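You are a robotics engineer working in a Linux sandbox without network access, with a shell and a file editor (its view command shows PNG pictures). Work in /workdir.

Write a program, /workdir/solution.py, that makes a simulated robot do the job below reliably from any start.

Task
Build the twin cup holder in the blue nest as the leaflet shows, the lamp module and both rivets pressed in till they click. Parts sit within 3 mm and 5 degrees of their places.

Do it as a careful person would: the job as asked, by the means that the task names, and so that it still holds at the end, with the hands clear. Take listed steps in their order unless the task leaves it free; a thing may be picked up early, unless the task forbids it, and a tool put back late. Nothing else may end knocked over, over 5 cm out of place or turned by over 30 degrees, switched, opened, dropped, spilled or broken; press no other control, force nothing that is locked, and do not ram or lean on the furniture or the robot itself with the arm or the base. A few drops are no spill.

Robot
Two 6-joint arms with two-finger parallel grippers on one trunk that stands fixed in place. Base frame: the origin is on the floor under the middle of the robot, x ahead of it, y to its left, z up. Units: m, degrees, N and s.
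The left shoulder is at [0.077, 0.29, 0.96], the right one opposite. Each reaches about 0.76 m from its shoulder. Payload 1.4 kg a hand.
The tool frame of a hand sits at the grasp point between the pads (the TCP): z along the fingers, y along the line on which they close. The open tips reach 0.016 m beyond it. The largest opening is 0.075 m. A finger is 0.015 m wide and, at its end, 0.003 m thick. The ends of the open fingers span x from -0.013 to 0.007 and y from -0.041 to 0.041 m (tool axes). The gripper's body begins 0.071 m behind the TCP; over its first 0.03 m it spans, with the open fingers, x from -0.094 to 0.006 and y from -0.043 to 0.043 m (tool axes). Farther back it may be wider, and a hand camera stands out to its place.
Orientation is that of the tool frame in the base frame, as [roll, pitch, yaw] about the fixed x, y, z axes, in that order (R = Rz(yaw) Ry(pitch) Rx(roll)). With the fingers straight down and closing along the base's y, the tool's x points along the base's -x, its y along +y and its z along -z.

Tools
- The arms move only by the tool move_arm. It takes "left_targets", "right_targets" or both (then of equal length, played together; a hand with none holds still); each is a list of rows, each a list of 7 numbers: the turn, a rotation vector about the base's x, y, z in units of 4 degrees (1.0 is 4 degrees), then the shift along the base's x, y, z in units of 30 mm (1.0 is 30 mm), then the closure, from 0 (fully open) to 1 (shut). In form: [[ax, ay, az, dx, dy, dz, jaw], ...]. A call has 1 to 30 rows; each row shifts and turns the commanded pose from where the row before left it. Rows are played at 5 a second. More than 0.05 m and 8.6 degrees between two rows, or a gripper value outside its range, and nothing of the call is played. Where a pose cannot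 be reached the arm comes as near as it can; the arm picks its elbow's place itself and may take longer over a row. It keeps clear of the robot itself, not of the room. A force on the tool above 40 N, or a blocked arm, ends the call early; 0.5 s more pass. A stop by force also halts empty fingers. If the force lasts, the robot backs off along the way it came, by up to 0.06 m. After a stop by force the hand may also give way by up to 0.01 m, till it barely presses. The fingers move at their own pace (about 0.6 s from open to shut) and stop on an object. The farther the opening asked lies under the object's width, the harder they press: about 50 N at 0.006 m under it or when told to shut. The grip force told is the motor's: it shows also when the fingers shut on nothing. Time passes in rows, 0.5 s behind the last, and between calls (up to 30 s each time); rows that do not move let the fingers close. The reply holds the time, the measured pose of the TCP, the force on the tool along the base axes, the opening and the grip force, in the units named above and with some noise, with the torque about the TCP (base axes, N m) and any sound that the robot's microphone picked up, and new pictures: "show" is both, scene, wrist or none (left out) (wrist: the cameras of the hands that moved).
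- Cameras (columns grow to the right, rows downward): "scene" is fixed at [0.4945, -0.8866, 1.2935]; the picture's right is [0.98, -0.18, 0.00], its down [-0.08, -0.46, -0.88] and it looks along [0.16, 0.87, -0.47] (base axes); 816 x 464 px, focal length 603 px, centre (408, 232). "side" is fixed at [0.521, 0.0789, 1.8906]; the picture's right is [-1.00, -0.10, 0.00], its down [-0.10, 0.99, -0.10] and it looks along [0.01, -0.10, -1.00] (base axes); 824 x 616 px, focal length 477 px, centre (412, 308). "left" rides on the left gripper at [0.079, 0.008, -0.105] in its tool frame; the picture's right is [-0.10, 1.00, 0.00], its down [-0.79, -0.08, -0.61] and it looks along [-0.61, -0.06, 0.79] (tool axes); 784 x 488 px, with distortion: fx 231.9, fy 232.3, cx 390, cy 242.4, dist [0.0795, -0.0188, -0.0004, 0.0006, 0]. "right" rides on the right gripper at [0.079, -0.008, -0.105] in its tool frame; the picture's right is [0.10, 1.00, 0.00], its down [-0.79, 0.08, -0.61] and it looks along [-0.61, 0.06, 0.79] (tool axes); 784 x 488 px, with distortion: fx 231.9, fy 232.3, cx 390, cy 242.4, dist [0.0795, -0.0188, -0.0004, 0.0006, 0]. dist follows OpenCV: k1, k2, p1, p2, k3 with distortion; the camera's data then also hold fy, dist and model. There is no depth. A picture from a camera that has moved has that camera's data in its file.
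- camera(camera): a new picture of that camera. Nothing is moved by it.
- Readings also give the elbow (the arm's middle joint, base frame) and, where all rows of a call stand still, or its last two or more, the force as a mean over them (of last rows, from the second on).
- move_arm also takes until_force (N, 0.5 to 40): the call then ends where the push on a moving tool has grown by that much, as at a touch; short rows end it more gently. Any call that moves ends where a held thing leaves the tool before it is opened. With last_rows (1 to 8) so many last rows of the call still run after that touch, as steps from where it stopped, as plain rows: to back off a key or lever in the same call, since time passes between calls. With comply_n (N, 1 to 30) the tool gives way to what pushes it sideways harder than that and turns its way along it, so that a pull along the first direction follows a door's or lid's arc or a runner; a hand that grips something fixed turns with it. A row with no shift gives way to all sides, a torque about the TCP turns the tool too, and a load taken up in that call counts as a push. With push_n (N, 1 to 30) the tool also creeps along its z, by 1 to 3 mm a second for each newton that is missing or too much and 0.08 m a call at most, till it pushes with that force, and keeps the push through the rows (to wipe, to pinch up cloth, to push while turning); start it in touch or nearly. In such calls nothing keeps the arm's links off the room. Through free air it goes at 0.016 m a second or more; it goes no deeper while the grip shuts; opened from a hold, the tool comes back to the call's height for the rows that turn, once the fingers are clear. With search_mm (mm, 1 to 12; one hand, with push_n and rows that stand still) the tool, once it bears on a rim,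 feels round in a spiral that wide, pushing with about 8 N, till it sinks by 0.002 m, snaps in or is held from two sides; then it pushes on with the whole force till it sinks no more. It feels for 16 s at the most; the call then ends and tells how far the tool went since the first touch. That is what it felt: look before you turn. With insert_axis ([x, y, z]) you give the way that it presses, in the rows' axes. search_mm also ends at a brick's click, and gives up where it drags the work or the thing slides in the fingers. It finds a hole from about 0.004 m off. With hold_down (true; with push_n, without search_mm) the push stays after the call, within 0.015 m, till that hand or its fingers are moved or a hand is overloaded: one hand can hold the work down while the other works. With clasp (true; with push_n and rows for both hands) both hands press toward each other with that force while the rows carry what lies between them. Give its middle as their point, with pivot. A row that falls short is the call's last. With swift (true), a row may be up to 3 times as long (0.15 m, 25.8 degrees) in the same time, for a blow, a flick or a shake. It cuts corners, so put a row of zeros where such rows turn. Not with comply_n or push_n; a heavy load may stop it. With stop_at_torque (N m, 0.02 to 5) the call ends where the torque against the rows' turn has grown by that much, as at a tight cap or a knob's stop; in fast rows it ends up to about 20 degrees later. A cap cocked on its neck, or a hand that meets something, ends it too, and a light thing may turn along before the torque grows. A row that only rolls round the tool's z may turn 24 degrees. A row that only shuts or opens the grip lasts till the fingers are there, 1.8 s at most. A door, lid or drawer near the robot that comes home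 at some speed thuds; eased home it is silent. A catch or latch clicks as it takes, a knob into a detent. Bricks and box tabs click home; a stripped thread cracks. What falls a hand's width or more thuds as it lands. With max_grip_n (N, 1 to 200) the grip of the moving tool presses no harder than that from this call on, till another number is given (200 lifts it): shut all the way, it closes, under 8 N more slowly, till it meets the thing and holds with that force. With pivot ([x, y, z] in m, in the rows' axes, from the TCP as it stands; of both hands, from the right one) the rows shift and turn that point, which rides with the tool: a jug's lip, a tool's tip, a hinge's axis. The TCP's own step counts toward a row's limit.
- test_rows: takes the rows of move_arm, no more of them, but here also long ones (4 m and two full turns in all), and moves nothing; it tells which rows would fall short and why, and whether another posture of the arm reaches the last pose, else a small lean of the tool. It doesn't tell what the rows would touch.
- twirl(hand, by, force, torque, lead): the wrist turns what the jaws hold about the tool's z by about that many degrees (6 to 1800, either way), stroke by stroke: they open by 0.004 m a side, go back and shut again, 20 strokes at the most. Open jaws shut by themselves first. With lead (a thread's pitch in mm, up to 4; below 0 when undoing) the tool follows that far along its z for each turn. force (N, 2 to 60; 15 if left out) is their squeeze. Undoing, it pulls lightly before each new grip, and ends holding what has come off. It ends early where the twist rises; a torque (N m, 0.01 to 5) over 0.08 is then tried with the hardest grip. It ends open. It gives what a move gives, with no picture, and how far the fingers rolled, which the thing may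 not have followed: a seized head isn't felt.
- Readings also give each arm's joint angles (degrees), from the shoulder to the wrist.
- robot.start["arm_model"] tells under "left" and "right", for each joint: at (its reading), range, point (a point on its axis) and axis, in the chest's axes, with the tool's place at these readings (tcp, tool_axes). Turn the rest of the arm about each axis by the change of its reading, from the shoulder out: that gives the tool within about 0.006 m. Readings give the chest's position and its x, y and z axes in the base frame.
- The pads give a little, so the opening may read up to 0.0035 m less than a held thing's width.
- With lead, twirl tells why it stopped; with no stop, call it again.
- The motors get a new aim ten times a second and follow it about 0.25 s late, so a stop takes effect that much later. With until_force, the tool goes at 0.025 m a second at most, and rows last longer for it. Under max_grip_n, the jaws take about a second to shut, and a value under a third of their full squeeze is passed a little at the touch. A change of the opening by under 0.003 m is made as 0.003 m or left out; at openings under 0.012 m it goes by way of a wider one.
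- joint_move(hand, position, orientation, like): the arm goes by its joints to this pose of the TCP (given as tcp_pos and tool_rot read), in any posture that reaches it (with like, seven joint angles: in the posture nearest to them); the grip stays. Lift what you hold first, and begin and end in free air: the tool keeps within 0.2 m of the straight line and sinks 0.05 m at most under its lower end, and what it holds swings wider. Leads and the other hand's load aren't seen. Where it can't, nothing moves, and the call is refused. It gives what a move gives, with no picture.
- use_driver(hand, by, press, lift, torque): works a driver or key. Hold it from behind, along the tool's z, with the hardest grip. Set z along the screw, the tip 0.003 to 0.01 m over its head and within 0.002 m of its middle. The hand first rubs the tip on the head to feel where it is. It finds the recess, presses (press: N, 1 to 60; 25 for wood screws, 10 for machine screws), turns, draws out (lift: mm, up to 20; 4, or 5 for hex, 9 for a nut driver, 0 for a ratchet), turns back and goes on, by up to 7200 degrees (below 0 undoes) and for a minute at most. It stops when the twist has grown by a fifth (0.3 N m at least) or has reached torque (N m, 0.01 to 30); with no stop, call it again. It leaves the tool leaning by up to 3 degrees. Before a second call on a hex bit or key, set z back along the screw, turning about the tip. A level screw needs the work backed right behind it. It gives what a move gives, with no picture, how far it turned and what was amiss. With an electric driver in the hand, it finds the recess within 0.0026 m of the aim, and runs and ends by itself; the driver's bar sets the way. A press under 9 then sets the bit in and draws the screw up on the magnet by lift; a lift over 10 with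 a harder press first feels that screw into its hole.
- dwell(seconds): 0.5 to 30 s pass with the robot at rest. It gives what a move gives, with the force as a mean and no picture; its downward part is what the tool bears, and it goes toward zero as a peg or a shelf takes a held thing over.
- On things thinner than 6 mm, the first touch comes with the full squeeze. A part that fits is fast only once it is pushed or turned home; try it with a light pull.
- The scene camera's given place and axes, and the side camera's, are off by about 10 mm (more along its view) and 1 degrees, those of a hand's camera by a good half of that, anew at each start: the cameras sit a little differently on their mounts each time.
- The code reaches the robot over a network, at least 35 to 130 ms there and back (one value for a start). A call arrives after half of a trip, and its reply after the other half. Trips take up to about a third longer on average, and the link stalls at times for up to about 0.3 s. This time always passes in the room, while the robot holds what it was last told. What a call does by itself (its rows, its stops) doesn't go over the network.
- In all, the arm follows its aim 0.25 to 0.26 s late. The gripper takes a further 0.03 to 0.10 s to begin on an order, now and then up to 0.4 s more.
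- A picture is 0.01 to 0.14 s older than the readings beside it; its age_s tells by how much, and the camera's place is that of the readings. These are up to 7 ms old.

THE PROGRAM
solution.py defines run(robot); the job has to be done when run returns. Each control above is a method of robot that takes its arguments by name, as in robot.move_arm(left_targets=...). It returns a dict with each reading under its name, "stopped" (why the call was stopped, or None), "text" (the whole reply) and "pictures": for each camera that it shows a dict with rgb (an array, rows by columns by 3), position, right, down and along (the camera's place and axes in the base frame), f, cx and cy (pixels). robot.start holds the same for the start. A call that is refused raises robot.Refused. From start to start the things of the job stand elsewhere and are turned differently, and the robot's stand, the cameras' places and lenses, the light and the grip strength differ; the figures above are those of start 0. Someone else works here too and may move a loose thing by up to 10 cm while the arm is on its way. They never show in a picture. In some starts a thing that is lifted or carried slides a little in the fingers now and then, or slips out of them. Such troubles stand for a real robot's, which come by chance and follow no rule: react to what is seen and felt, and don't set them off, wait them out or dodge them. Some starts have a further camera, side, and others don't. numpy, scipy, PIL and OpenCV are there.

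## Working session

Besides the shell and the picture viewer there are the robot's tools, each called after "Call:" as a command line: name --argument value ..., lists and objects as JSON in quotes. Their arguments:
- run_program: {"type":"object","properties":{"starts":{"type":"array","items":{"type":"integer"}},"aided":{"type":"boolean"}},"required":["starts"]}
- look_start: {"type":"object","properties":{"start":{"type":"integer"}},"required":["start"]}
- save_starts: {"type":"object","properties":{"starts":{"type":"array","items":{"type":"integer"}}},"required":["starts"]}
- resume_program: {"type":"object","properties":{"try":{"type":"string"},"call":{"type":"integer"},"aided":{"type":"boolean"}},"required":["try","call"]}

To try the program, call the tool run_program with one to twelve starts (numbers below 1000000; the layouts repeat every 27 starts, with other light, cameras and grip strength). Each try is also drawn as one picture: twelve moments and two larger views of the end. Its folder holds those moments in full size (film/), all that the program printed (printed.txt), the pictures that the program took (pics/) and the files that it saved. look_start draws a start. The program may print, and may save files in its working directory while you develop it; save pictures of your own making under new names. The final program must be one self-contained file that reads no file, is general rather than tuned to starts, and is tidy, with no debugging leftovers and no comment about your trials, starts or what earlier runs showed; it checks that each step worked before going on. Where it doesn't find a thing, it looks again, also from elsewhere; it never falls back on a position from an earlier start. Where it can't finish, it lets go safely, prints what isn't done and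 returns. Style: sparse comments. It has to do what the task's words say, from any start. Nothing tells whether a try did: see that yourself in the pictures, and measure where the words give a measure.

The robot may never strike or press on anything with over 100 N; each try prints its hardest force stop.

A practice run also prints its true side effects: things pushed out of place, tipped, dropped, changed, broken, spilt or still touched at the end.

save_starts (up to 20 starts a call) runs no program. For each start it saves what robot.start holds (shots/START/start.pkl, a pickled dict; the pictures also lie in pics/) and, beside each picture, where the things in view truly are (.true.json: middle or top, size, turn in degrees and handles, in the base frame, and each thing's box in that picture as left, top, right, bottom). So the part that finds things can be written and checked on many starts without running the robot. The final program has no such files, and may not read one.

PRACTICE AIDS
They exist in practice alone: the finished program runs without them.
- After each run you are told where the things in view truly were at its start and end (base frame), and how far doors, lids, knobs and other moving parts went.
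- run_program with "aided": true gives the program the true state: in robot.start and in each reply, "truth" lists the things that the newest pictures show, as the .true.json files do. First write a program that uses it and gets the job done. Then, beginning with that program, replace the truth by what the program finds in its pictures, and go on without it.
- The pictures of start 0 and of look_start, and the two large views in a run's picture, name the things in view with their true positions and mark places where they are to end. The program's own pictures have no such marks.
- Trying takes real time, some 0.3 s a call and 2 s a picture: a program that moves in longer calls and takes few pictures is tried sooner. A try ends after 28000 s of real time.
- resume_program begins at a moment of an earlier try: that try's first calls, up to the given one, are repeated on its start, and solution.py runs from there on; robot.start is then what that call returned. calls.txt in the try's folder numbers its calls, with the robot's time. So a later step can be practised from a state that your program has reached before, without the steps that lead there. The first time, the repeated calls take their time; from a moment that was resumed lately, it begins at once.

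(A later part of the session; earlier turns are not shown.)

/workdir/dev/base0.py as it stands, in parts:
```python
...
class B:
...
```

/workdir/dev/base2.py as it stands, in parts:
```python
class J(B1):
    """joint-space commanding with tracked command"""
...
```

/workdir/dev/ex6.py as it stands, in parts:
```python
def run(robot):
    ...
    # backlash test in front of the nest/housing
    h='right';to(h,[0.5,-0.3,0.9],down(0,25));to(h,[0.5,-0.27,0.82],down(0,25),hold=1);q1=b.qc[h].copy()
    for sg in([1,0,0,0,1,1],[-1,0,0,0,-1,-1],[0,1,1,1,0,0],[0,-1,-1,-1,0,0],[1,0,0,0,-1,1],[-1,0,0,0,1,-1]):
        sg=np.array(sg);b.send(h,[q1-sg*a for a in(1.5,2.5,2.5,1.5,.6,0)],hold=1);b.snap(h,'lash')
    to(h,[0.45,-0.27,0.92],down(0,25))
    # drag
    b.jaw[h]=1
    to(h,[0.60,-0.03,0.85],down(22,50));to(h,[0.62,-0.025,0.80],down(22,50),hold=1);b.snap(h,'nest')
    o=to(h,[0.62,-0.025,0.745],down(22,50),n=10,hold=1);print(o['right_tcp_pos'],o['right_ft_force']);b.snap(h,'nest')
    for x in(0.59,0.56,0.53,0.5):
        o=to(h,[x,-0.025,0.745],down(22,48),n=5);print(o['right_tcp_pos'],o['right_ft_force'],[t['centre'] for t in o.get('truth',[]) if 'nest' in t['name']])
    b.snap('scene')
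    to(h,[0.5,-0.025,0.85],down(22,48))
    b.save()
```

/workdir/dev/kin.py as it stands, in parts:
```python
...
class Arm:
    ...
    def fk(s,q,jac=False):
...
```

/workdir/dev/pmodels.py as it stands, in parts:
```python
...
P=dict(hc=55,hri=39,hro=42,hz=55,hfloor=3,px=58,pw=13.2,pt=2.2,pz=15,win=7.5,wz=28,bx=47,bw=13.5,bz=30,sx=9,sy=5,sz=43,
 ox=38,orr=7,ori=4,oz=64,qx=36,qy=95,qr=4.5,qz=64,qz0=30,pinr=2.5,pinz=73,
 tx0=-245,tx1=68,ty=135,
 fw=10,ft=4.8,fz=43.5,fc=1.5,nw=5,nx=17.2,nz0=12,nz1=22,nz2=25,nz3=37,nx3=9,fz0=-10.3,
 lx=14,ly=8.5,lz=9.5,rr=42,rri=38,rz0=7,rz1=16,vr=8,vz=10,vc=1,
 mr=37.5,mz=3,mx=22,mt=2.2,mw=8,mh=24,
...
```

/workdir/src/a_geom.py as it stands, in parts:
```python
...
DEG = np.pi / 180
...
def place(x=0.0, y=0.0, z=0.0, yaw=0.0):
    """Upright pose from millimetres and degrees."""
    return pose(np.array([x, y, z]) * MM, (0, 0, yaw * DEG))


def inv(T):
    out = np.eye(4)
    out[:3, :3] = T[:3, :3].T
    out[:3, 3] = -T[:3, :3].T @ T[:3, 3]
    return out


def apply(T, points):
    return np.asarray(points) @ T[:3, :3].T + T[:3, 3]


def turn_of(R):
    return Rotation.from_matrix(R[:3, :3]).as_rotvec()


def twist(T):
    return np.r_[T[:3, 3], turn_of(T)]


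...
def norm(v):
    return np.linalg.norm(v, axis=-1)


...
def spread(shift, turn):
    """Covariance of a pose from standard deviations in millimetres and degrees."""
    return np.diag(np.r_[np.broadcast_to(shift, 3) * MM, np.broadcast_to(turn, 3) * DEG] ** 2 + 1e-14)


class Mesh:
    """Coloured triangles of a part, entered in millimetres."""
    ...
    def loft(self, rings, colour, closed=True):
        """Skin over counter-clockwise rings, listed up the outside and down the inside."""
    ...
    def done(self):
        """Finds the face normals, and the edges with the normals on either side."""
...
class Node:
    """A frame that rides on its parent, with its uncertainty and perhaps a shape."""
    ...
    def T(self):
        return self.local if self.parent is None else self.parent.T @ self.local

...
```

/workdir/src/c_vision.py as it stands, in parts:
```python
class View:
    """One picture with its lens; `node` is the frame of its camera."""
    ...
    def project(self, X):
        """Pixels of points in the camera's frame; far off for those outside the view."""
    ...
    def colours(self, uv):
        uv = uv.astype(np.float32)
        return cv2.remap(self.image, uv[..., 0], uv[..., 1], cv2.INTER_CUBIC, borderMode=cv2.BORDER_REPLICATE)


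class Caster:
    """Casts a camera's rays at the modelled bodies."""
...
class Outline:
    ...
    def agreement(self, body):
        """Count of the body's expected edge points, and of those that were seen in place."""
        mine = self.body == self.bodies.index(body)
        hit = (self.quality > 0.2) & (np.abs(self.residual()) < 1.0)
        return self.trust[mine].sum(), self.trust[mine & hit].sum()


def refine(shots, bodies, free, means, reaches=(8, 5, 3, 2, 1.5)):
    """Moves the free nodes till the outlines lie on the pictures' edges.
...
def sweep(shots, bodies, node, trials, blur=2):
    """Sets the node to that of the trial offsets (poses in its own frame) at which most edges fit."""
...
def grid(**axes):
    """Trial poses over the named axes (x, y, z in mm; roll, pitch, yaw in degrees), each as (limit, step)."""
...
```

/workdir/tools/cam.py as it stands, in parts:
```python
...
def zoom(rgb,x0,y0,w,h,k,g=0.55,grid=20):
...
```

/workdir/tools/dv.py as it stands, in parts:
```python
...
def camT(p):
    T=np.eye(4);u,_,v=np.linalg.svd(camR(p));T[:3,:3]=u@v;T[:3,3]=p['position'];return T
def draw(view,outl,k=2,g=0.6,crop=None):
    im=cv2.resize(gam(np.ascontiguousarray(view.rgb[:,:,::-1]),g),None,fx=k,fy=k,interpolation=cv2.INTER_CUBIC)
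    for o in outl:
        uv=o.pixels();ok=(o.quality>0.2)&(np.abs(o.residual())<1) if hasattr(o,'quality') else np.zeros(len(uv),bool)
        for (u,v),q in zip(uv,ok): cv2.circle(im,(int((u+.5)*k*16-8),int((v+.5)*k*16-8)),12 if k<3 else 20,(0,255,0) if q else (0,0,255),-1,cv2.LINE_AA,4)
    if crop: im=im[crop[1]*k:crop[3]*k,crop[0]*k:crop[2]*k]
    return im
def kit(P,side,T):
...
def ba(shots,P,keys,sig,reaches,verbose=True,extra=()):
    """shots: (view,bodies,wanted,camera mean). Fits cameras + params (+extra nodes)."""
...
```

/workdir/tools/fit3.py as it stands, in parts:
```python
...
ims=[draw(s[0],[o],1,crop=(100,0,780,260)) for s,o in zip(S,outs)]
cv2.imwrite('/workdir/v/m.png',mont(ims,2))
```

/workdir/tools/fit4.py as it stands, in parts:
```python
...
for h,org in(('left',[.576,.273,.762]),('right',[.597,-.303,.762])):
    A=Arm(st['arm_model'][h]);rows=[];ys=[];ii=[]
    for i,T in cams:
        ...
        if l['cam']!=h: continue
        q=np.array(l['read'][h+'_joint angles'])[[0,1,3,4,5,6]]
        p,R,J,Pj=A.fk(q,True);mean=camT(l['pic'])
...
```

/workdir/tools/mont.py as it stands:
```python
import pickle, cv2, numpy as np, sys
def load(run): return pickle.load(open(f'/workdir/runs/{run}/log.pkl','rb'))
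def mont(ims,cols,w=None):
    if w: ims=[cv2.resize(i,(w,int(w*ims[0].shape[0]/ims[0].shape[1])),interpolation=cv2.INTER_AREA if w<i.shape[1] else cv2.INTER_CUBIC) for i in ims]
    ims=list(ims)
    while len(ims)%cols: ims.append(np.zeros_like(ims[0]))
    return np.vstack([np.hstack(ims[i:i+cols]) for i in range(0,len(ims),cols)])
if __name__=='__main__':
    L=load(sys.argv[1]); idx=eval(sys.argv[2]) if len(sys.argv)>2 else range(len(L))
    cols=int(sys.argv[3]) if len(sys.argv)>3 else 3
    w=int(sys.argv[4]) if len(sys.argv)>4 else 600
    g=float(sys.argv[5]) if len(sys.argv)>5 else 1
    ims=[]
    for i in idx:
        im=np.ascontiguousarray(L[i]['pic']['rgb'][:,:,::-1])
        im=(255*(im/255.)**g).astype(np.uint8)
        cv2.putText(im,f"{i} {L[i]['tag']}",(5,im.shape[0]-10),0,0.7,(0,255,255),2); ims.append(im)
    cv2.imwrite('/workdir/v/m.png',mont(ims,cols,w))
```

```bash
cd /workdir && cat > tools/fit5.py <<'EOF'
from cam import *
from kin import Arm
st=pickle.load(open('/workdir/shots/0/start.pkl','rb'))
rec=pickle.load(open('/workdir/runs/006_start0/rec.pkl','rb'))
h='right';A=Arm(st['arm_model'][h]);X=[];Y=[]
for r in rec[1:]:
    q=np.array(r['read'][h+'_joint angles'])[[0,1,3,4,5,6]];p,R,J,_=A.fk(q,True)
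    w=np.r_[r['read'][h+'_ft_force'],r['read'][h+'_torque']]
    X.append(np.radians(r['qc']-q));Y.append(J.T@w)
X=np.array(X);Y=np.array(Y)
import matplotlib;matplotlib.use('Agg');import matplotlib.pyplot as plt
f,a=plt.subplots(2,3,figsize=(12,6))
for j in range(6):
    k=np.polyfit(X[:,j],Y[:,j],1);print(j,k,np.std(Y[:,j]-np.polyval(k,X[:,j])));a.flat[j].plot(np.degrees(X[:,j]),Y[:,j],'.')
plt.savefig('/workdir/v/m.png')
EOF
cd tools && python3 fit5.py; cat ../runs/006_start0/printed.txt | cut -c1-400 | head -40
```

```text
[ 0.  -1.2  0.6  0.7  0.3 -0.4] [0.4966, -0.1029, 0.8751]
[ 0.  -1.2  0.6  0.7  0.3 -0.4] [0.4966, -0.1029, 0.8751]
[ 0.  -1.2  0.6  0.7  0.3 -0.4] [0.4966, -0.1028, 0.875]
[ 0.  -1.2  0.5  0.7  0.3 -0.4] [0.4967, -0.1027, 0.875]
time: 12.1
left_tcp_pos: [0.3052, 0.141, 0.9603]
left_tool_rot: [179.9, 0.9, 179.7]
left_ft_force: [-0.1, -0.8, -0.4]
left_mean force: [0.07, -0.03, -0.02]
left_torque: [-0.02, 0.0, 0.02]
left_finger_gap: 0.075
left_grip_force: 0.1
left_joint angles: [29.1, 12.1, 0.0, 95.5, 71.7, 90.5, 28.8]
left_elbow: [0.1258, 0.2631, 1.2178]
right_tcp_pos: [0.4967, -0.1027, 0.875]
right_tool_rot: [-179.6, 24.8, -154.6]
right_ft_force: [-2.1, -1.4, 0.8]
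right_mean force: [-2.71, -1.52, 0.39]
right_torque: [-0.05, 0.02, 0.07]
right_finger_gap: 0.075
right_grip_force: 0.1
right_joint angles: [24.4, 35.6, 0.0, 82.5, 37.0, 90.0, -0.9]
right_elbow: [0.2181, -0.228, 1.175]
chest position: [0.0001, -0.0001, 0.9597]
chest axes: [[1.0, 0.0, 0.0], [0.0, 1.0, 0.0], [0.0, 0.0, 1.0]]
0 -0.0 0.2 0.4 0.7 1.0 1.3 1.5 1.7 1.8 1.9 1.9 1.8 1.7 1.6 1.5 1.2 0.9 0.6 0.5 0.2 -0.0 -0.3 -0.7 -0.8 -1.0 -1.3 -1.5 -1.7 -2.0 -2.4 -2.3 -2.1 -2.0 -1.9 -1.8 -1.4 -1.2 -0.8 -0.7 -0.4  [-0.4 -0.5  0.   0.   0.1 -0.2]
1 -0.5 -0.5 -0.2 0.0 0.0 0.6 0.6 0.9 1.0 1.4 1.3 1.3 1.3 1.3 1.3 1.2 1.2 1.2 1.2 1.2 0.8 0.8 0.6 0.3 0.3 -0.5 -0.6 -0.7 -0.9 -1.0 -1.0 -1.0 -1.0 -1.0 -1.0 -0.9 -0.9 -1.0 -1.0 -0.8  [-0.1 -0.8  0.2  0.2  0.1 -0.2]
2 0.2 0.3 0.3 0.4 0.9 1.0 2.0 2.0 2.0 2.1 2.1 2.0 2.0 2.0 1.7 1.3 1.1 0.7 0.5 0.4 0.3 -0.3 -0.4 -0.9 -1.3 -1.3 -1.3 -1.9 -1.9 -2.0 -2.1 -2.0 -2.1 -2.0 -1.3 -1.1 -0.6 -0.6 -0.5 -0.5  [-0.1 -0.4 -0.5  0.   0.1 -0.2]
3 0.0 0.0 0.3 0.3 0.6 0.7 0.8 1.3 1.6 1.6 1.6 1.7 1.4 1.4 1.4 1.4 1.3 0.9 0.9 0.5 0.5 0.3 0.3 0.0 -0.5 -0.5 -1.2 -1.3 -1.5 -2.0 -2.0 -2.0 -2.0 -1.8 -1.8 -1.4 -1.4 -1.1 -1.0 -0.9  [-0.2 -0.4  0.  -0.9 -0.  -0.2]
4 0.1 0.2 0.1 0.8 0.7 1.1 1.0 1.4 1.6 1.9 1.9 1.9 1.7 1.7 1.6 1.7 1.2 1.2 0.9 0.5 0.5 0.2 -0.1 -0.4 -0.7 -0.7 -1.0 -1.3 -1.7 -2.0 -2.0 -1.9 -1.9 -1.7 -1.7 -1.5 -1.1 -0.9 -0.7 -0.7  [-0.1 -0.3  0.2  0.  -0.7 -0.1]
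5 -0.1 0.1 0.3 0.4 0.5 1.1 1.1 1.4 1.4 2.0 2.0 1.9 1.9 1.6 1.6 1.4 1.2 0.9 0.6 0.3 0.1 -0.1 -0.4 -0.8 -1.1 -1.3 -1.6 -1.8 -2.1 -2.3 -2.3 -2.3 -2.1 -2.1 -1.9 -1.8 -1.2 -1.1 -1.1 -0.5  [-0.  -0.2 -0.2  0.2 -0.1 -0.5]Traceback (most recent call last):
  File "/workdir/tools/fit5.py", line 11, in <module>
    import matplotlib;matplotlib.use('Agg');import matplotlib.pyplot as plt
    ^^^^^^^^^^^^^^^^^
ModuleNotFoundError: No module named 'matplotlib'
```

```bash
cd /workdir/tools && sed -i '/matplotlib/d;/subplots/d;/savefig/d;s/;a.flat.*$//' fit5.py && python3 fit5.py
```

```text
0 [-31.3219   0.0384] 0.26960504605618457
1 [-2.5662  0.0331] 0.5596865057906786
2 [-140.6894    0.111 ] 1.0582050464584887
3 [-4.878   0.2282] 0.8414943804825005
4 [-5.8422  0.016 ] 0.09567214340526221
5 [-3.7842  0.0098] 0.0394671191353302
```

```bash
cd /workdir/tools && cat > /tmp/z.py <<'EOF'
import sys; sys.path.insert(0,'/workdir/tools')
from cam import *
L=load('008_start0')
ims=[zoom(L[i]['pic']['rgb'],160,190,460,200,2,0.5) for i in (0,5,2,7,4,9)]
cv2.imwrite('/workdir/v/m.png',mont(ims,2))
cv2.imwrite('/workdir/v/m2.png',zoom(L[12]['pic']['rgb'],0,240,340,248,4,0.5))
EOF
python3 /tmp/z.py
```

```text
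(no output)
```

View /workdir/v/m.png

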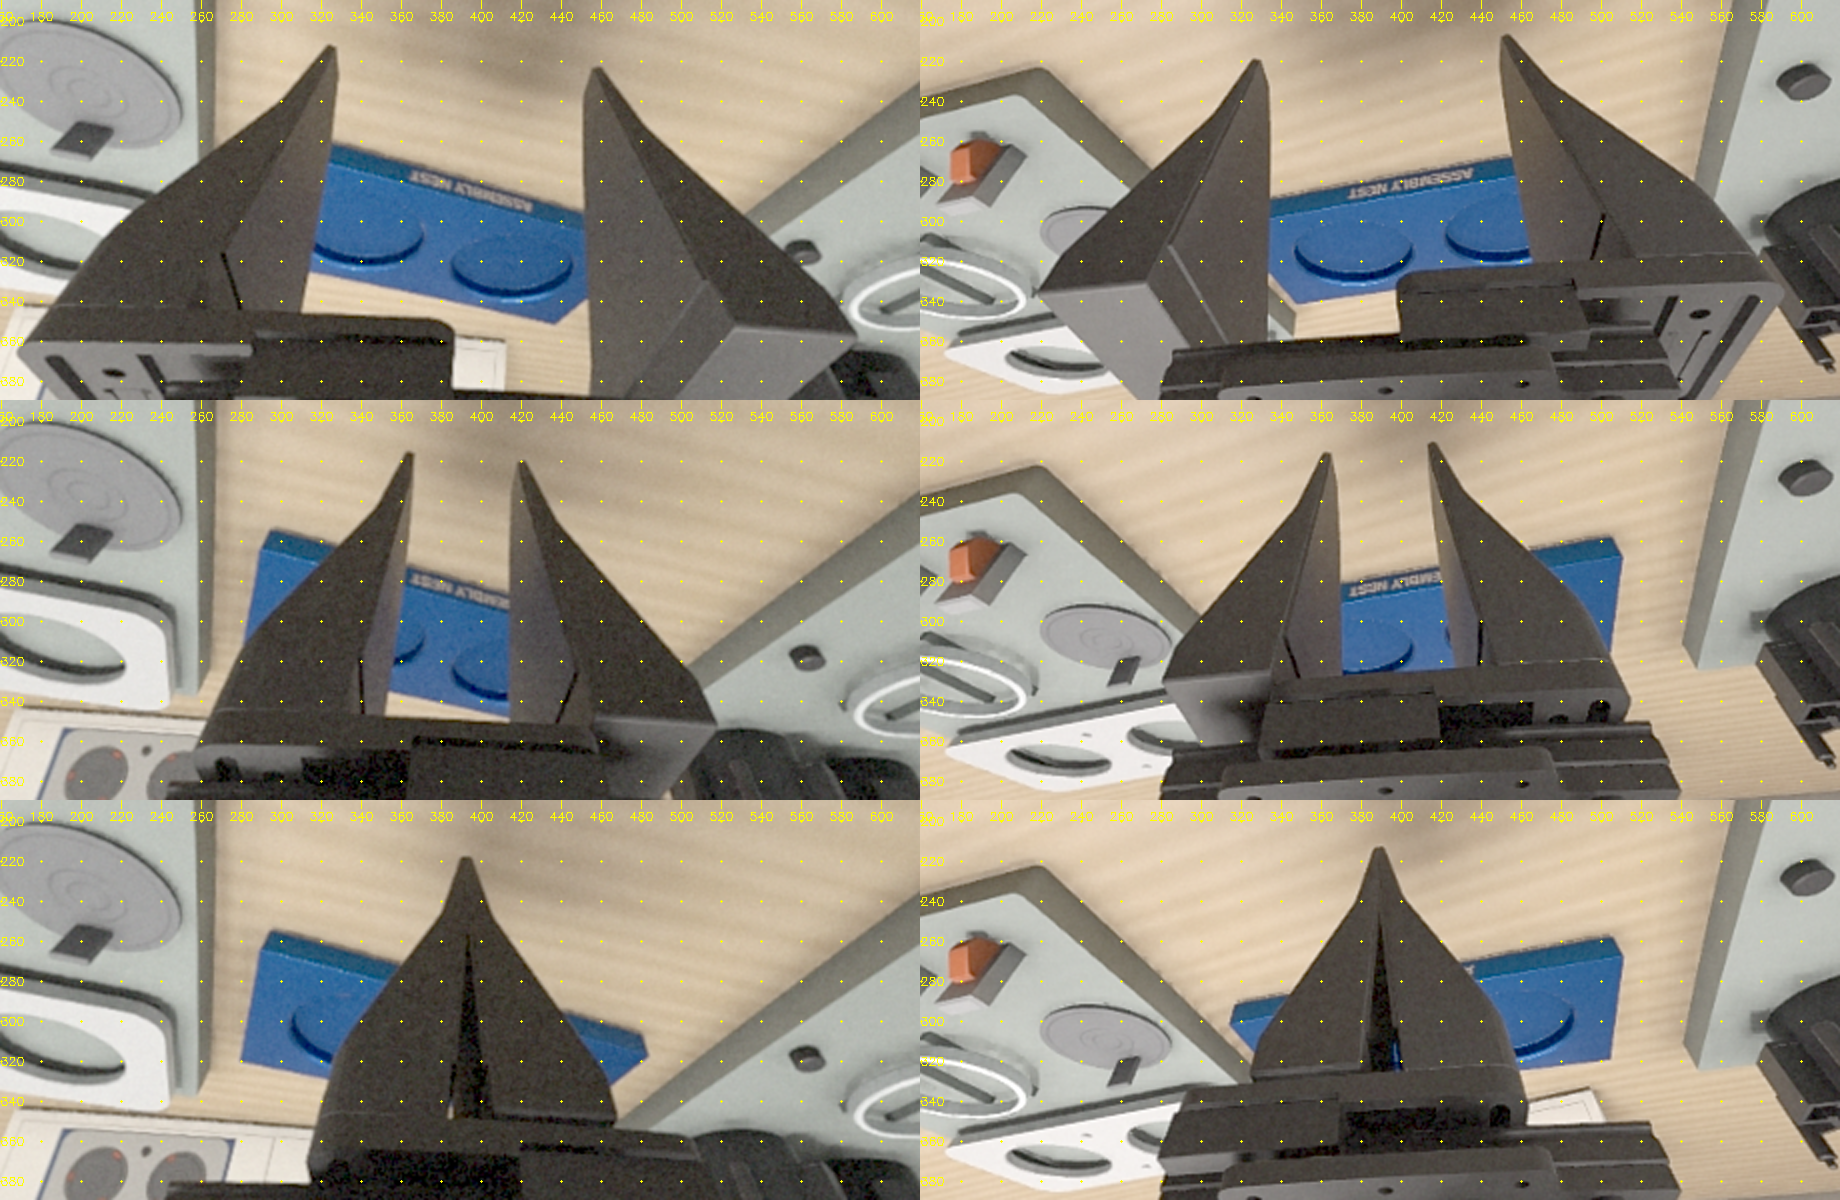

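View /workdir/v/m2.png

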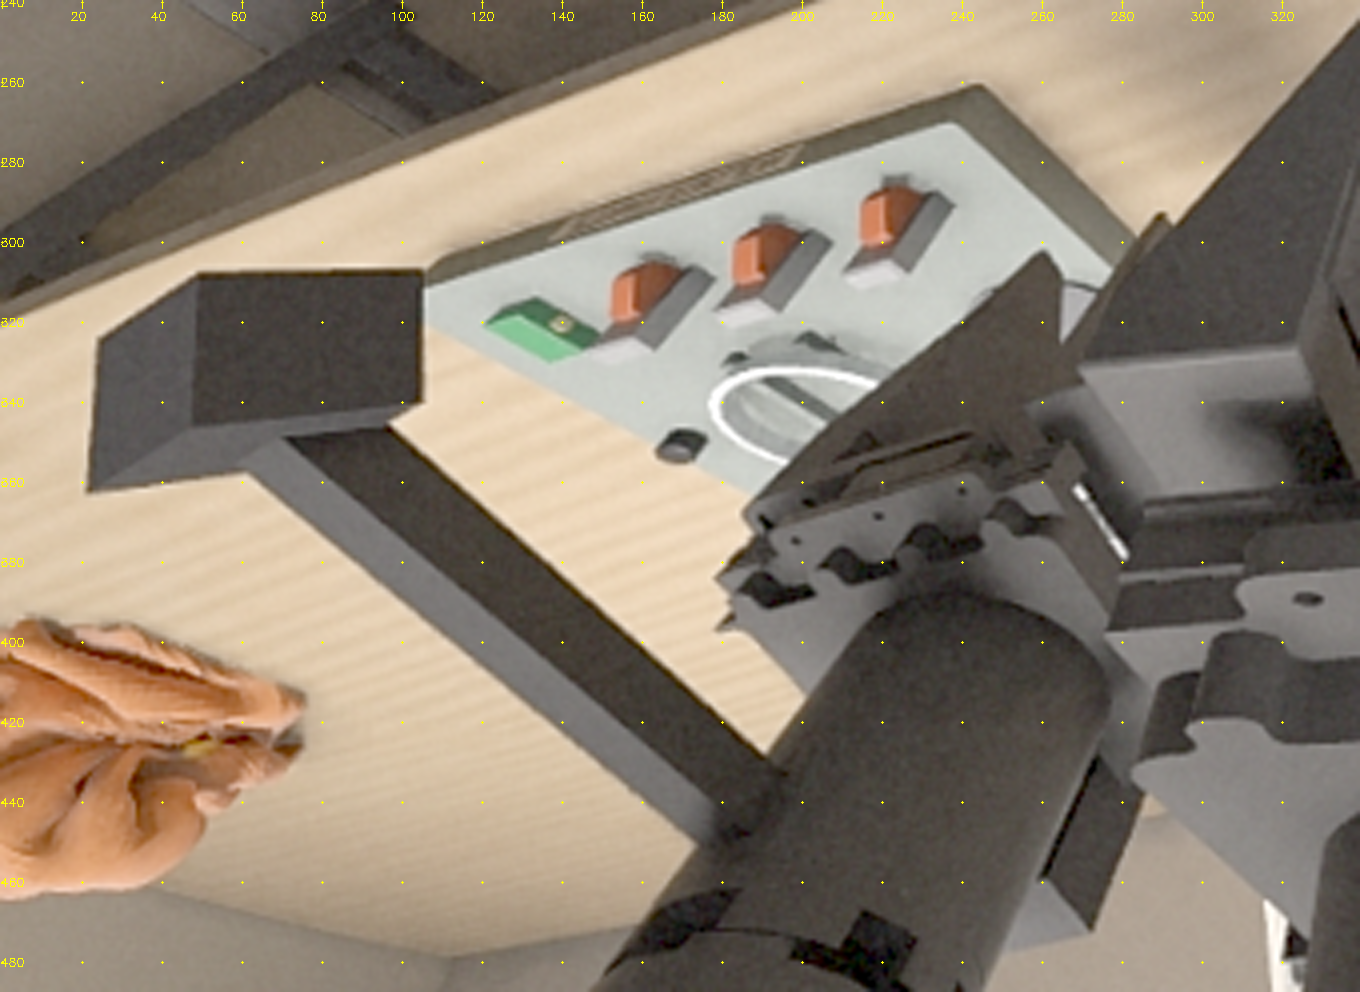

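```bash
cd /workdir/tools && cat > fit6.py <<'EOF'
from dv import *
L=load('008_start0')
ZL=[16,8,-2,-14,-30,-45,-56]
G=dict(z0=16)
for k,z in enumerate(ZL):
    G[f'f{k}']=6;G[f'b{k}']=min(2,-(8-z)*0.93-5) if k else 2;G[f'i{k}']=(16-z)*.035 if k>1 else 0;G[f'o{k}']=[1.5,3.5,6,10,17,22,23.5][k]
def jaw_(P,s):
    m=Mesh();zs=[P['z0']]+ZL[1:]
    rings=[[(P[f'b{k}'],P[f'i{k}'],z),(P[f'f{k}'],P[f'i{k}'],z),(P[f'f{k}'],P[f'o{k}'],z),(P[f'b{k}'],P[f'i{k}']+1,z)] for k,z in enumerate(zs)][::-1]
    rings=[np.array(r,float) for r in rings]
    rings=[np.tile(rings[0].mean(0),(4,1))]+rings+[np.tile(rings[-1].mean(0),(4,1))]
    if s<0: rings=[r[::-1]*[1,-1,1] for r in rings]
    m.loft(rings,(70,66,62));return m.done()
class Gen:
    def __init__(s,sg): s.sg=sg;s.__code__=type('C',(),dict(co_names=list(G)))
    def __call__(s,P): return jaw_(P,s.sg)
gens={1:Gen(1),-1:Gen(-1)}
S=[];mounts={}
for i in range(10):
    l=L[i];h=l['cam'];r=l['read']
    Tt=np.eye(4);Tt[:3,:3]=Rot.from_euler('xyz',r[h+'_tool_rot'],degrees=True).as_matrix();Tt[:3,3]=r[h+'_tcp_pos']
    if h not in mounts:
        hand=Node('hand',None,Tt);mean=inv(Tt)@camT(l['pic'])
        mounts[h]=(hand,Node('cam',hand,mean.copy(),spread(5,.6)),mean)
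    hand,cam,mean=mounts[h];B=[]
    for s in(1,-1):
        n=Node('jaw',hand,place(y=s*r[h+'_finger_gap']*500),None,gens[s](G));n.gen=gens[s];B.append(n)
    v=View(l['pic'],cam);v.size[1]=325;S.append((v,B,B,mean))
for h,k in(('right',0),('left',5)):
    sh=[(s[0],s[1]) for s in S[k:k+5]]
    for it in range(2): print(sweep(sh[:1],sh[0][1],mounts[h][1],grid(x=(12,1.5),y=(12,1.5),z=(12,3)),2))
outs=ba(S,G,list(G),3,(12,10,8,8,6,5,4,4,3,3,2,2,1.5))
for h in mounts: print(h,twist(inv(mounts[h][2])@mounts[h][1].local)*np.r_[[1000]*3,[1/DEG]*3],(mounts[h][1].local-mounts[h][2])[:3,3]*1000)
pickle.dump(G,open('/workdir/dev/G.pkl','wb'))
ims=[draw(S[i][0],[outs[i]],2,crop=(160,190,620,350)) for i in(0,5,2,7,3,8,4,9)]
cv2.imwrite('/workdir/v/m.png',mont(ims,2))
EOF
python3 fit6.py
```

```text
0.6016791058386284
0.6315855868231374
0.621498492329514
0.560465763932721
12 median 1.932 2640
10 median 0.642 2418
8 median 0.447 2325
8 median 0.42 2313
6 median 0.376 2352
5 median 0.288 2113
4 median 0.291 2330
4 median 0.291 2286
3 median 0.252 2163
3 median 0.154 2287
2 median 0.135 2183
2 median 0.125 2203
1.5 median 0.112 2072
z0=19.66?, f0=8.72?, b0=-2.15?, i0=0.12, o0=2.75, f1=9.02?, b1=-12.14?, i1=0.05, o1=4.85, f2=9.00?, b2=-21.26?, i2=0.56, o2=6.38, f3=9.29?, b3=-27.01?, i3=1.27, o3=10.02?, f4=9.28?, b4=-40.49?, i4=2.29, o4=16.95?, f5=9.44?, b5=-54.29?, i5=3.16, o5=23.19?, f6=5.45?, b6=-64.51?, i6=2.81?, o6=26.43?
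right [-0.1529 -6.5723  5.4667  0.0791 -0.3371  0.1843] [ 1.8304 -0.3357  8.3451]
left [-1.1857 -1.4742 -2.8503  0.2633  0.0921  0.7265] [ 3.0099 -0.9025 -1.3526]
```

View /workdir/v/m.png

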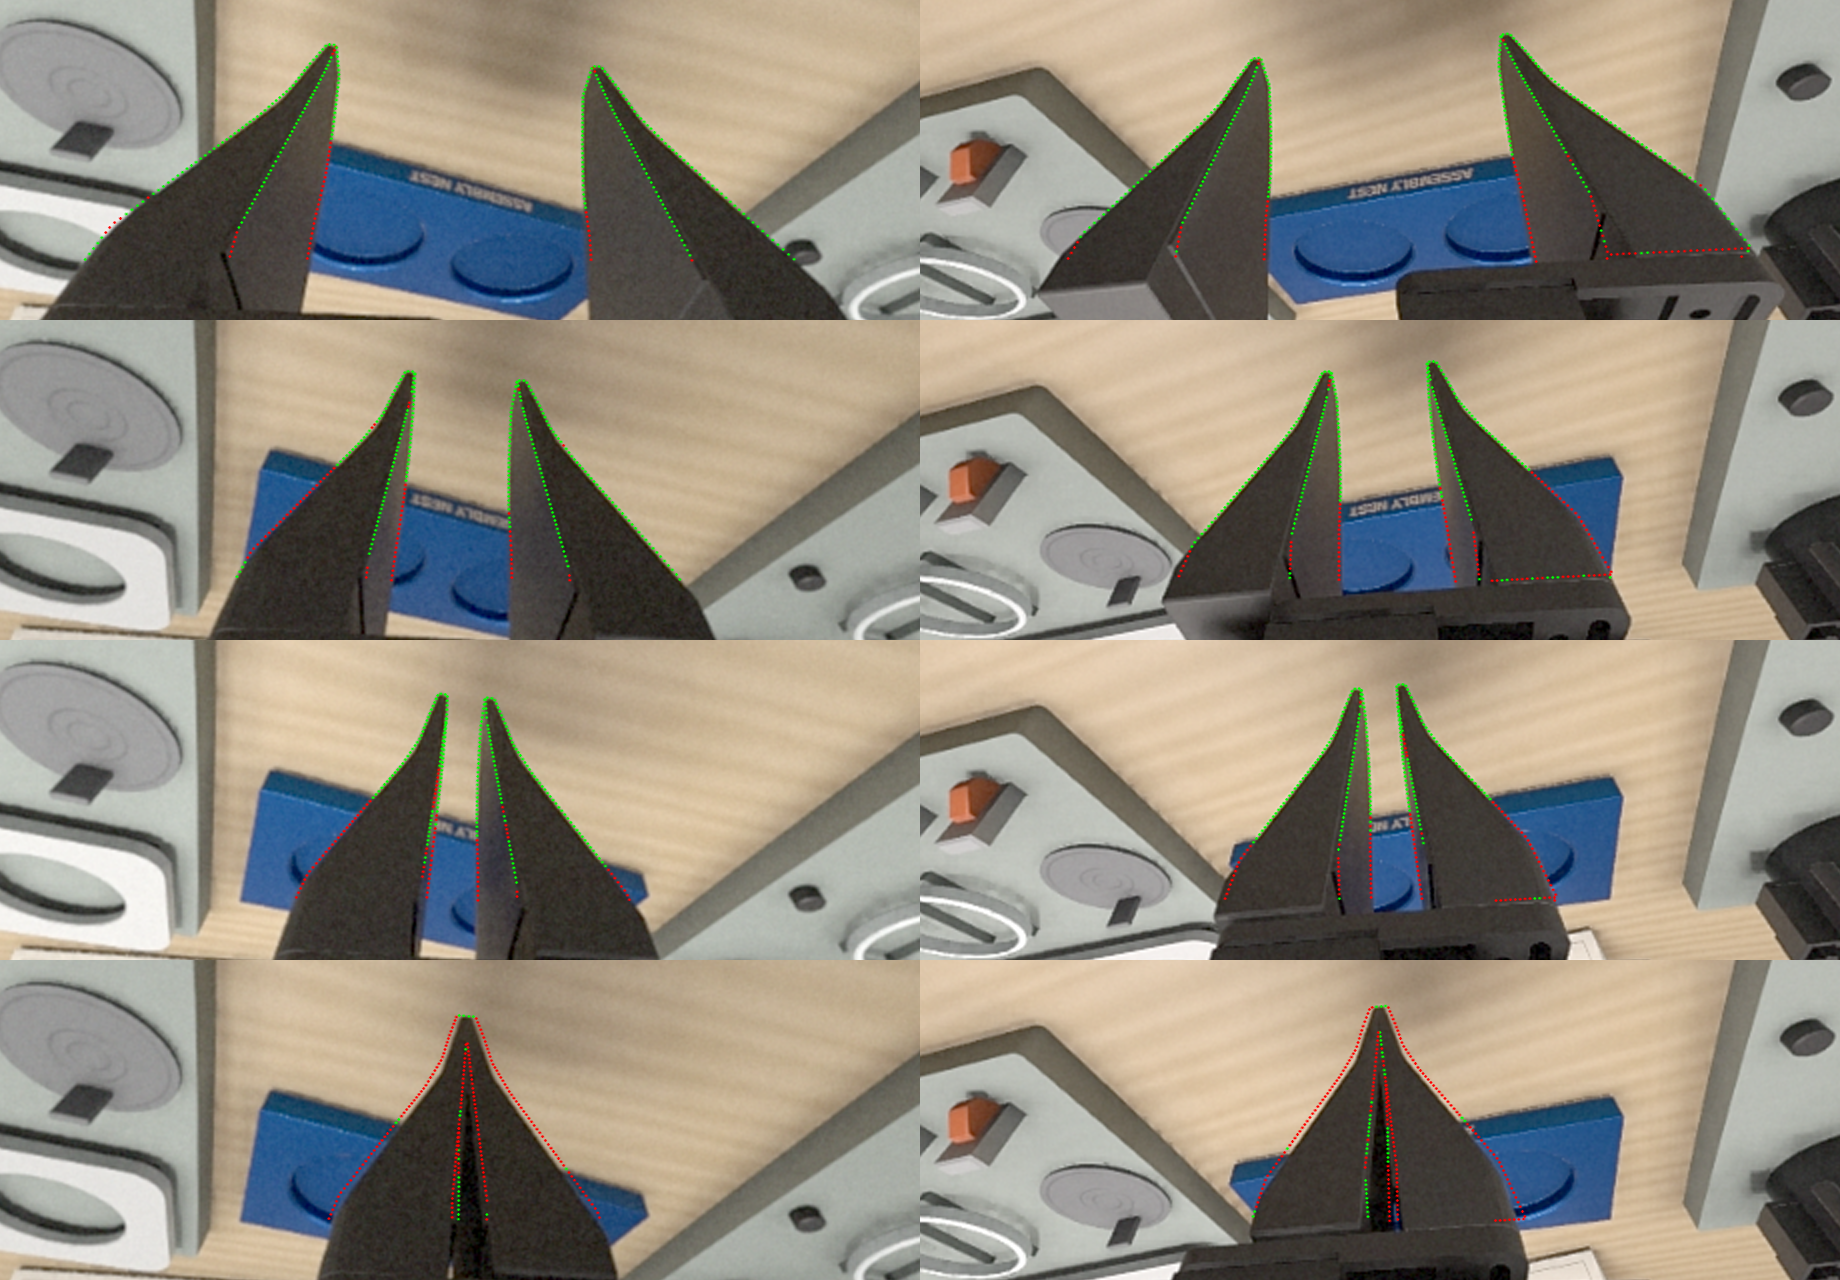

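```bash
cd /workdir/tools && cat > fit7.py <<'EOF'
from dv import *
G=pickle.load(open('/workdir/dev/G.pkl','rb'))
ZL=[G['z0'],8,-2,-14,-30,-45]
def jaw_(P,s):
    m=Mesh()
    rings=[[(P[f'b{k}']-2.5,P[f'i{k}'],z-3.66),(P[f'f{k}']-2.5,P[f'i{k}'],z-3.66),(P[f'f{k}']-2.5,P[f'o{k}'],z-3.66),(P[f'b{k}']-2.5,P[f'i{k}']+1,z-3.66)] for k,z in enumerate(ZL)][::-1]
    rings=[np.array(r,float) for r in rings]
    rings=[np.tile(rings[0].mean(0),(4,1))]+rings+[np.tile(rings[-1].mean(0),(4,1))]
    if s<0: rings=[r[::-1]*[1,-1,1] for r in rings]
    m.loft(rings,(70,66,62));return m.done()
M={s:jaw_(G,s) for s in(1,-1)};out=[]
for st in range(30):
    r=pickle.load(open(f'/workdir/shots/{st}/start.pkl','rb'))
    for h in('left','right'):
        Tt=np.eye(4);Tt[:3,:3]=Rot.from_euler('xyz',r[h+'_tool_rot'],degrees=True).as_matrix();Tt[:3,3]=r[h+'_tcp_pos']
        hand=Node('hand',None,Tt);mean=inv(Tt)@camT(r['pictures'][h]);cam=Node('cam',hand,mean.copy(),spread(5,.6))
        B=[Node('jaw',hand,place(y=s*r[h+'_finger_gap']*500),None,M[s]) for s in(1,-1)]
        v=View(r['pictures'][h],cam);v.size[1]=320
        sweep([(v,B)],B,cam,grid(x=(15,1.5),y=(15,1.5),z=(15,3)),2)
        o,C=refine([(v,B)],B,[cam],[mean],(5,3,2,1.5))
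        a=np.array([o[0].agreement(b) for b in B]).sum(0)
        d=np.r_[(cam.local-mean)[:3,3]*1000,turn_of(cam.local@inv(mean))/DEG,a[1]/a[0]];out.append(d)
out=np.array(out);g=out[out[:,6]>.5];print(len(g),g.mean(0),g.std(0),np.abs(g).max(0));print(np.sort(out[:,6]).round(2))
EOF
python3 fit7.py
cat > gap.py <<'EOF'
import json,glob,numpy as np
for st in range(27):
    f=glob.glob(f'/workdir/shots/{st}/**/*.true.json',recursive=True);T={}
    for x in f:
        for t in json.load(open(x))['things']: T[t['name']]=t
    try: L,R,N=T['holder housing'],T['trim plate'],T['assembly nest']
    except KeyError: print(st,'missing');continue
    def side(t,s):
        a=np.radians(t['yaw']+90);M=np.array([[np.cos(a),-np.sin(a)],[np.sin(a),np.cos(a)]])
        return np.array([M@[x,s*130] for x in(-252,64)])+np.array(t['centre'][:2])*1000
    l,r=side(L,-1),side(R,1)
    print(st,'L',l.round().tolist(),'R',r.round().tolist(),'gap front %.0f back %.0f'%(l[0,1]-r[0,1],l[1,1]-r[1,1]),'nest',N['centre'][:2],N['yaw']+90)
EOF
python3 gap.py
```

```text
56 [ 1.3017 -0.2615  1.5578 -0.001  -0.1402  0.0034  0.6964] [5.1581 3.3733 4.9717 0.2957 0.2269 0.2189 0.091 ] [12.6132  9.1635 12.0124  0.6207  0.7992  0.5052  0.9456]
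[0.35 0.36 0.43 0.48 0.51 0.55 0.55 0.55 0.56 0.59 0.6  0.6  0.61 0.61 0.62 0.62 0.62 0.64 0.64 0.64 0.64 0.66 0.66 0.67 0.67 0.67 0.67 0.68 0.68 0.68 0.69
 0.69 0.69 0.7  0.7  0.71 0.71 0.71 0.71 0.71 0.72 0.73 0.73 0.73 0.74 0.75 0.76 0.77 0.77 0.77 0.77 0.78 0.78 0.79 0.81 0.81 0.86 0.91 0.91 0.95]
0 L [[432.0, 215.0], [748.0, 210.0]] R [[441.0, -112.0], [756.0, -123.0]] gap front 328 back 333 nest [0.648, 0.032] -4.0
1 L [[371.0, 178.0], [686.0, 162.0]] R [[365.0, -181.0], [681.0, -181.0]] gap front 359 back 343 nest [0.598, -0.003] 18.0
2 L [[437.0, 159.0], [753.0, 159.0]] R [[454.0, -169.0], [768.0, -202.0]] gap front 328 back 361 nest [0.681, 0.002] -16.0
3 L [[448.0, 204.0], [763.0, 226.0]] R [[429.0, -110.0], [744.0, -121.0]] gap front 314 back 347 nest [0.639, 0.032] 1.0
4 L [[393.0, 160.0], [708.0, 171.0]] R [[394.0, -175.0], [709.0, -197.0]] gap front 335 back 368 nest [0.616, 0.005] -8.0
5 L [[387.0, 152.0], [703.0, 147.0]] R [[378.0, -154.0], [694.0, -159.0]] gap front 306 back 306 nest [0.597, -0.004] 5.0
6 L [[382.0, 181.0], [698.0, 181.0]] R [[393.0, -165.0], [706.0, -204.0]] gap front 346 back 385 nest [0.597, -0.003] -12.0
7 L [[422.0, 173.0], [737.0, 162.0]] R [[439.0, -167.0], [753.0, -200.0]] gap front 340 back 362 nest [0.666, -0.004] 5.0
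8 L [[434.0, 230.0], [749.0, 241.0]] R [[417.0, -100.0], [731.0, -67.0]] gap front 330 back 308 nest [0.64, 0.09] 0.0
9 L [[400.0, 83.0], [715.0, 110.0]] R [[403.0, -205.0], [719.0, -205.0]] gap front 288 back 315 nest [0.59, -0.06] 0.0
10 L [[413.0, 221.0], [727.0, 188.0]] R [[433.0, -104.0], [749.0, -109.0]] gap front 325 back 297 nest [0.64, 0.04] 0.0
11 L [[308.0, 179.0], [621.0, 135.0]] R [[343.0, -177.0], [659.0, -172.0]] gap front 357 back 307 nest [0.534, -0.016] -9.0
12 L [[443.0, 262.0], [758.0, 284.0]] R [[450.0, -64.0], [765.0, -91.0]] gap front 325 back 375 nest [0.692, 0.096] 8.0
13 L [[455.0, 134.0], [767.0, 178.0]] R [[420.0, -156.0], [735.0, -167.0]] gap front 290 back 345 nest [0.668, -0.013] -1.0
14 L [[361.0, 185.0], [674.0, 141.0]] R [[359.0, -184.0], [675.0, -179.0]] gap front 370 back 320 nest [0.603, -0.021] -3.0
15 L [[319.0, 167.0], [634.0, 156.0]] R [[337.0, -167.0], [652.0, -156.0]] gap front 334 back 312 nest [0.563, -0.006] -4.0
16 L [[415.0, 157.0], [730.0, 135.0]] R [[457.0, -164.0], [773.0, -169.0]] gap front 321 back 304 nest [0.647, -0.014] 8.0
17 L [[382.0, 140.0], [698.0, 135.0]] R [[395.0, -154.0], [710.0, -176.0]] gap front 294 back 311 nest [0.59, -0.01] 0.0
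18 L [[385.0, 141.0], [701.0, 158.0]] R [[379.0, -186.0], [694.0, -164.0]] gap front 327 back 321 nest [0.613, -0.013] 11.0
19 L [[370.0, 96.0], [685.0, 85.0]] R [[394.0, -204.0], [710.0, -209.0]] gap front 299 back 294 nest [0.59, -0.06] 0.0
20 L [[390.0, 83.0], [706.0, 88.0]] R [[390.0, -220.0], [705.0, -204.0]] gap front 303 back 292 nest [0.59, -0.06] 0.0
21 L [[380.0, 184.0], [696.0, 179.0]] R [[394.0, -158.0], [709.0, -180.0]] gap front 342 back 359 nest [0.625, 0.0] -6.0
22 L [[427.0, 258.0], [742.0, 242.0]] R [[440.0, -69.0], [754.0, -102.0]] gap front 328 back 344 nest [0.641, 0.09] 3.0
23 L [[431.0, 249.0], [746.0, 260.0]] R [[429.0, -80.0], [744.0, -69.0]] gap front 329 back 329 nest [0.655, 0.082] -1.0
24 L [[438.0, 248.0], [754.0, 243.0]] R [[442.0, -64.0], [757.0, -86.0]] gap front 312 back 329 nest [0.644, 0.092] -3.0
25 L [[427.0, 200.0], [743.0, 205.0]] R [[421.0, -130.0], [736.0, -114.0]] gap front 330 back 319 nest [0.64, 0.029] 1.0
26 L [[431.0, 294.0], [747.0, 289.0]] R [[439.0, -3.0], [754.0, -14.0]] gap front 298 back 303 nest [0.64, 0.14] 0.0
```

```bash
cd /workdir/tools && cat > fit8.py <<'EOF'
from dv import *
L=load('005_start11')
P,cams=pickle.load(open('/workdir/dev/ba1.pkl','rb'));P['az0']=7
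K={'left':kit(P,'left',place(576,273,762,-8)),'right':kit(P,'right',place(597,-303,762,1))}
import collections
D=collections.defaultdict(list)
for i,T in cams:
    l=L[i];B=K[l['cam']];v=View(l['pic'],Node('c',None,T))
    uv=np.random.rand(6000,2)*[760,200]+[12,5]
    for b in B: b.mesh.keep=b.mesh.colour.copy()
    rays=v.rays(uv);res=[]
    for mode in(0,1):
        globals()['SIDE_LIGHT']=1.0
        for b in B: b.mesh.colour=b.mesh.keep if mode==0 else b.mesh.N@b.T[:3,:3].T
        c=Caster(v,B);res.append([c(v.rays(uv+d)) for d in([0,0],[2,2],[-2,-2],[2,-2],[-2,2])])
    for b in B: b.mesh.colour=b.mesh.keep
    ok=np.all([norm(r[1]-res[m][0][1])<.1 for m in(0,1) for r in res[m]],0)
    col=v.colours(uv[None])[0]
    for k in np.flatnonzero(ok):
        o=res[0][0][2][k];n=res[1][0][1][k]
        D[(B[o].name if o>=0 else 'none',tuple(res[0][0][1][k].astype(int).tolist()),round(float(n[2]),1) if o>=0 else 1)].append(col[k])
for k in sorted(D):
    if len(D[k])>15: print(k,len(D[k]),np.median(D[k],0).round(),np.percentile(np.mean(D[k],1),[10,90]).round())
L=load('008_start0');l=L[12];r=l['read']
Tt=np.eye(4);Tt[:3,:3]=Rot.from_euler('xyz',r['right_tool_rot'],degrees=True).as_matrix();Tt[:3,3]=r['right_tcp_pos']
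c=apply(Tt,[.0793,-.0078,-.1052]);X=apply(inv(camT(l['pic'])),c);v=View(l['pic'],None);print('cam box',X,v.project(X))
for uv in([23,325],[48,308],[105,307],[105,340],[47,346],[21,362]): print(uv,apply(inv(Tt)@camT(l['pic']),v.rays([uv])[0]*X[2])*1000)
EOF
python3 fit8.py; python3 leaf.py 2>&1 | tail -3; cat leaf.py; ls ../v
```

```text
('finger', (58, 56, 57), 0.0) 2087 [46. 42. 37.] [23. 61.]
('finger', (60, 25, 13), -0.2) 70 [50. 17.  6.] [20. 29.]
('finger', (84, 35, 18), 0.0) 233 [42. 14.  6.] [ 8. 36.]
('finger', (116, 112, 112), 0.6) 68 [81. 76. 73.] [ 53. 124.]
('finger', (140, 135, 136), 1.0) 205 [133. 127. 124.] [ 63. 165.]
('finger', (155, 65, 34), 0.5) 385 [114.  42.  19.] [33. 72.]
('finger', (199, 84, 44), 1.0) 63 [101.  40.  23.] [34. 96.]
('housing', (17, 17, 18), 0.0) 8989 [5. 5. 5.] [ 2. 16.]
('housing', (42, 42, 44), 1.0) 7263 [39. 38. 37.] [15. 59.]
('lamp', (25, 58, 29), 0.0) 291 [24. 43. 25.] [16. 46.]
('lamp', (60, 140, 70), 1.0) 418 [ 66. 132.  79.] [ 67. 143.]
('mat', (42, 40, 40), 0.0) 164 [25. 23. 23.] [16. 32.]
('mat', (100, 96, 96), 1.0) 4652 [94. 91. 90.] [ 42. 118.]
('none', (100, 88, 78), 1) 16349 [107.  97.  84.] [ 72. 207.]
('none', (200, 160, 115), 1) 70929 [173. 144. 110.] [ 68. 206.]
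('plate', (80, 80, 80), 1.0) 53 [53. 50. 47.] [ 19. 100.]
('plate', (92, 89, 87), 0.0) 1093 [84. 84. 78.] [61. 95.]
('plate', (220, 212, 208), 1.0) 8591 [225. 214. 208.] [126. 241.]
('ring', (92, 89, 87), 0.0) 1294 [79. 81. 76.] [ 55. 109.]
('ring', (220, 212, 208), 1.0) 405 [219. 221. 218.] [130. 245.]
('rivet', (17, 17, 18), 0.0) 19 [10.  9.  7.] [ 6. 12.]
('rivet', (42, 42, 44), 1.0) 48 [22. 20. 18.] [18. 27.]
('tray', (53, 57, 52), 0.0) 1403 [39. 33. 23.] [28. 74.]
('tray', (128, 136, 124), 1.0) 44742 [116. 120. 110.] [ 57. 152.]
cam box [-0.1727  0.0413  0.1533] [109.9187 308.7942]
[23, 325] [  90.4228  -58.1236 -114.7257]
[48, 308] [  93.7669  -40.8144 -109.2022]
[105, 307] [  81.3888  -10.0666 -105.1314]
[105, 340] [  63.5106  -16.1578 -112.3095]
[47, 346] [  73.6059  -48.635  -117.5428]
[21, 362] [  71.0659  -66.6752 -123.0033]
import sys; sys.path.insert(0,'tools')
from mont import *
L=load('004_start11')
def proj(p,X):
    d=X-p['position']; x=d@p['right'];y=d@p['down'];z=d@p['along']
    z=np.where(z<1e-3,np.nan,z)
    x/=z;y/=z
    if 'dist' in p:
        k1,k2,p1,p2,k3=p['dist'];r2=x*x+y*y;s=1+k1*r2+k2*r2*r2
        x,y=np.where(r2<4.5,x*s+2*p1*x*y+p2*(r2+2*x*x),np.nan),y*s+p1*(r2+2*y*y)+2*p2*x*y
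    return np.nan_to_num(np.stack([p['f']*x+p['cx'],p.get('fy',p['f'])*y+p['cy']],-1),nan=-100).astype(np.float32)
S=3000
u,v=np.meshgrid(np.arange(1500)/S,np.arange(1150)/S)
t=np.radians(35)
O=np.array([0.69,0.17,0.74]);up=np.array([np.sin(t),0,np.cos(t)])
X=O+u[...,None]*np.array([0,-1,0])+(0.34-v)[...,None]*up
ims=[]
for i,l in enumerate(L):
    m=proj(l['pic'],X)
    ims.append(cv2.remap(l['pic']['rgb'][:,:,::-1],m[...,0],m[...,1],cv2.INTER_CUBIC))
cv2.imwrite('v/m.png',mont([ims[i] for i in (1,5,6,9,10,14,16,17,18)],3,620))
pickle.dump(ims,open('/tmp/leaf.pkl','wb'))
m.png
m2.png
scenes.png
```

```bash
cd /workdir && python3 tools/leaf.py && python3 - <<'EOF'
import pickle,cv2,numpy as np
ims=pickle.load(open('/tmp/leaf.pkl','rb'))
sh=[(cv2.Laplacian(cv2.GaussianBlur(cv2.cvtColor(i,cv2.COLOR_BGR2GRAY),(0,0),2),cv2.CV_32F).std(),k) for k,i in enumerate(ims)]
print(sorted(sh)[::-1][:6])
EOF
```

```text
[(np.float32(1.8569274), 20), (np.float32(1.7989838), 10), (np.float32(1.7348211), 8), (np.float32(1.7315705), 9), (np.float32(1.6901463), 7), (np.float32(1.6626743), 5)]
```

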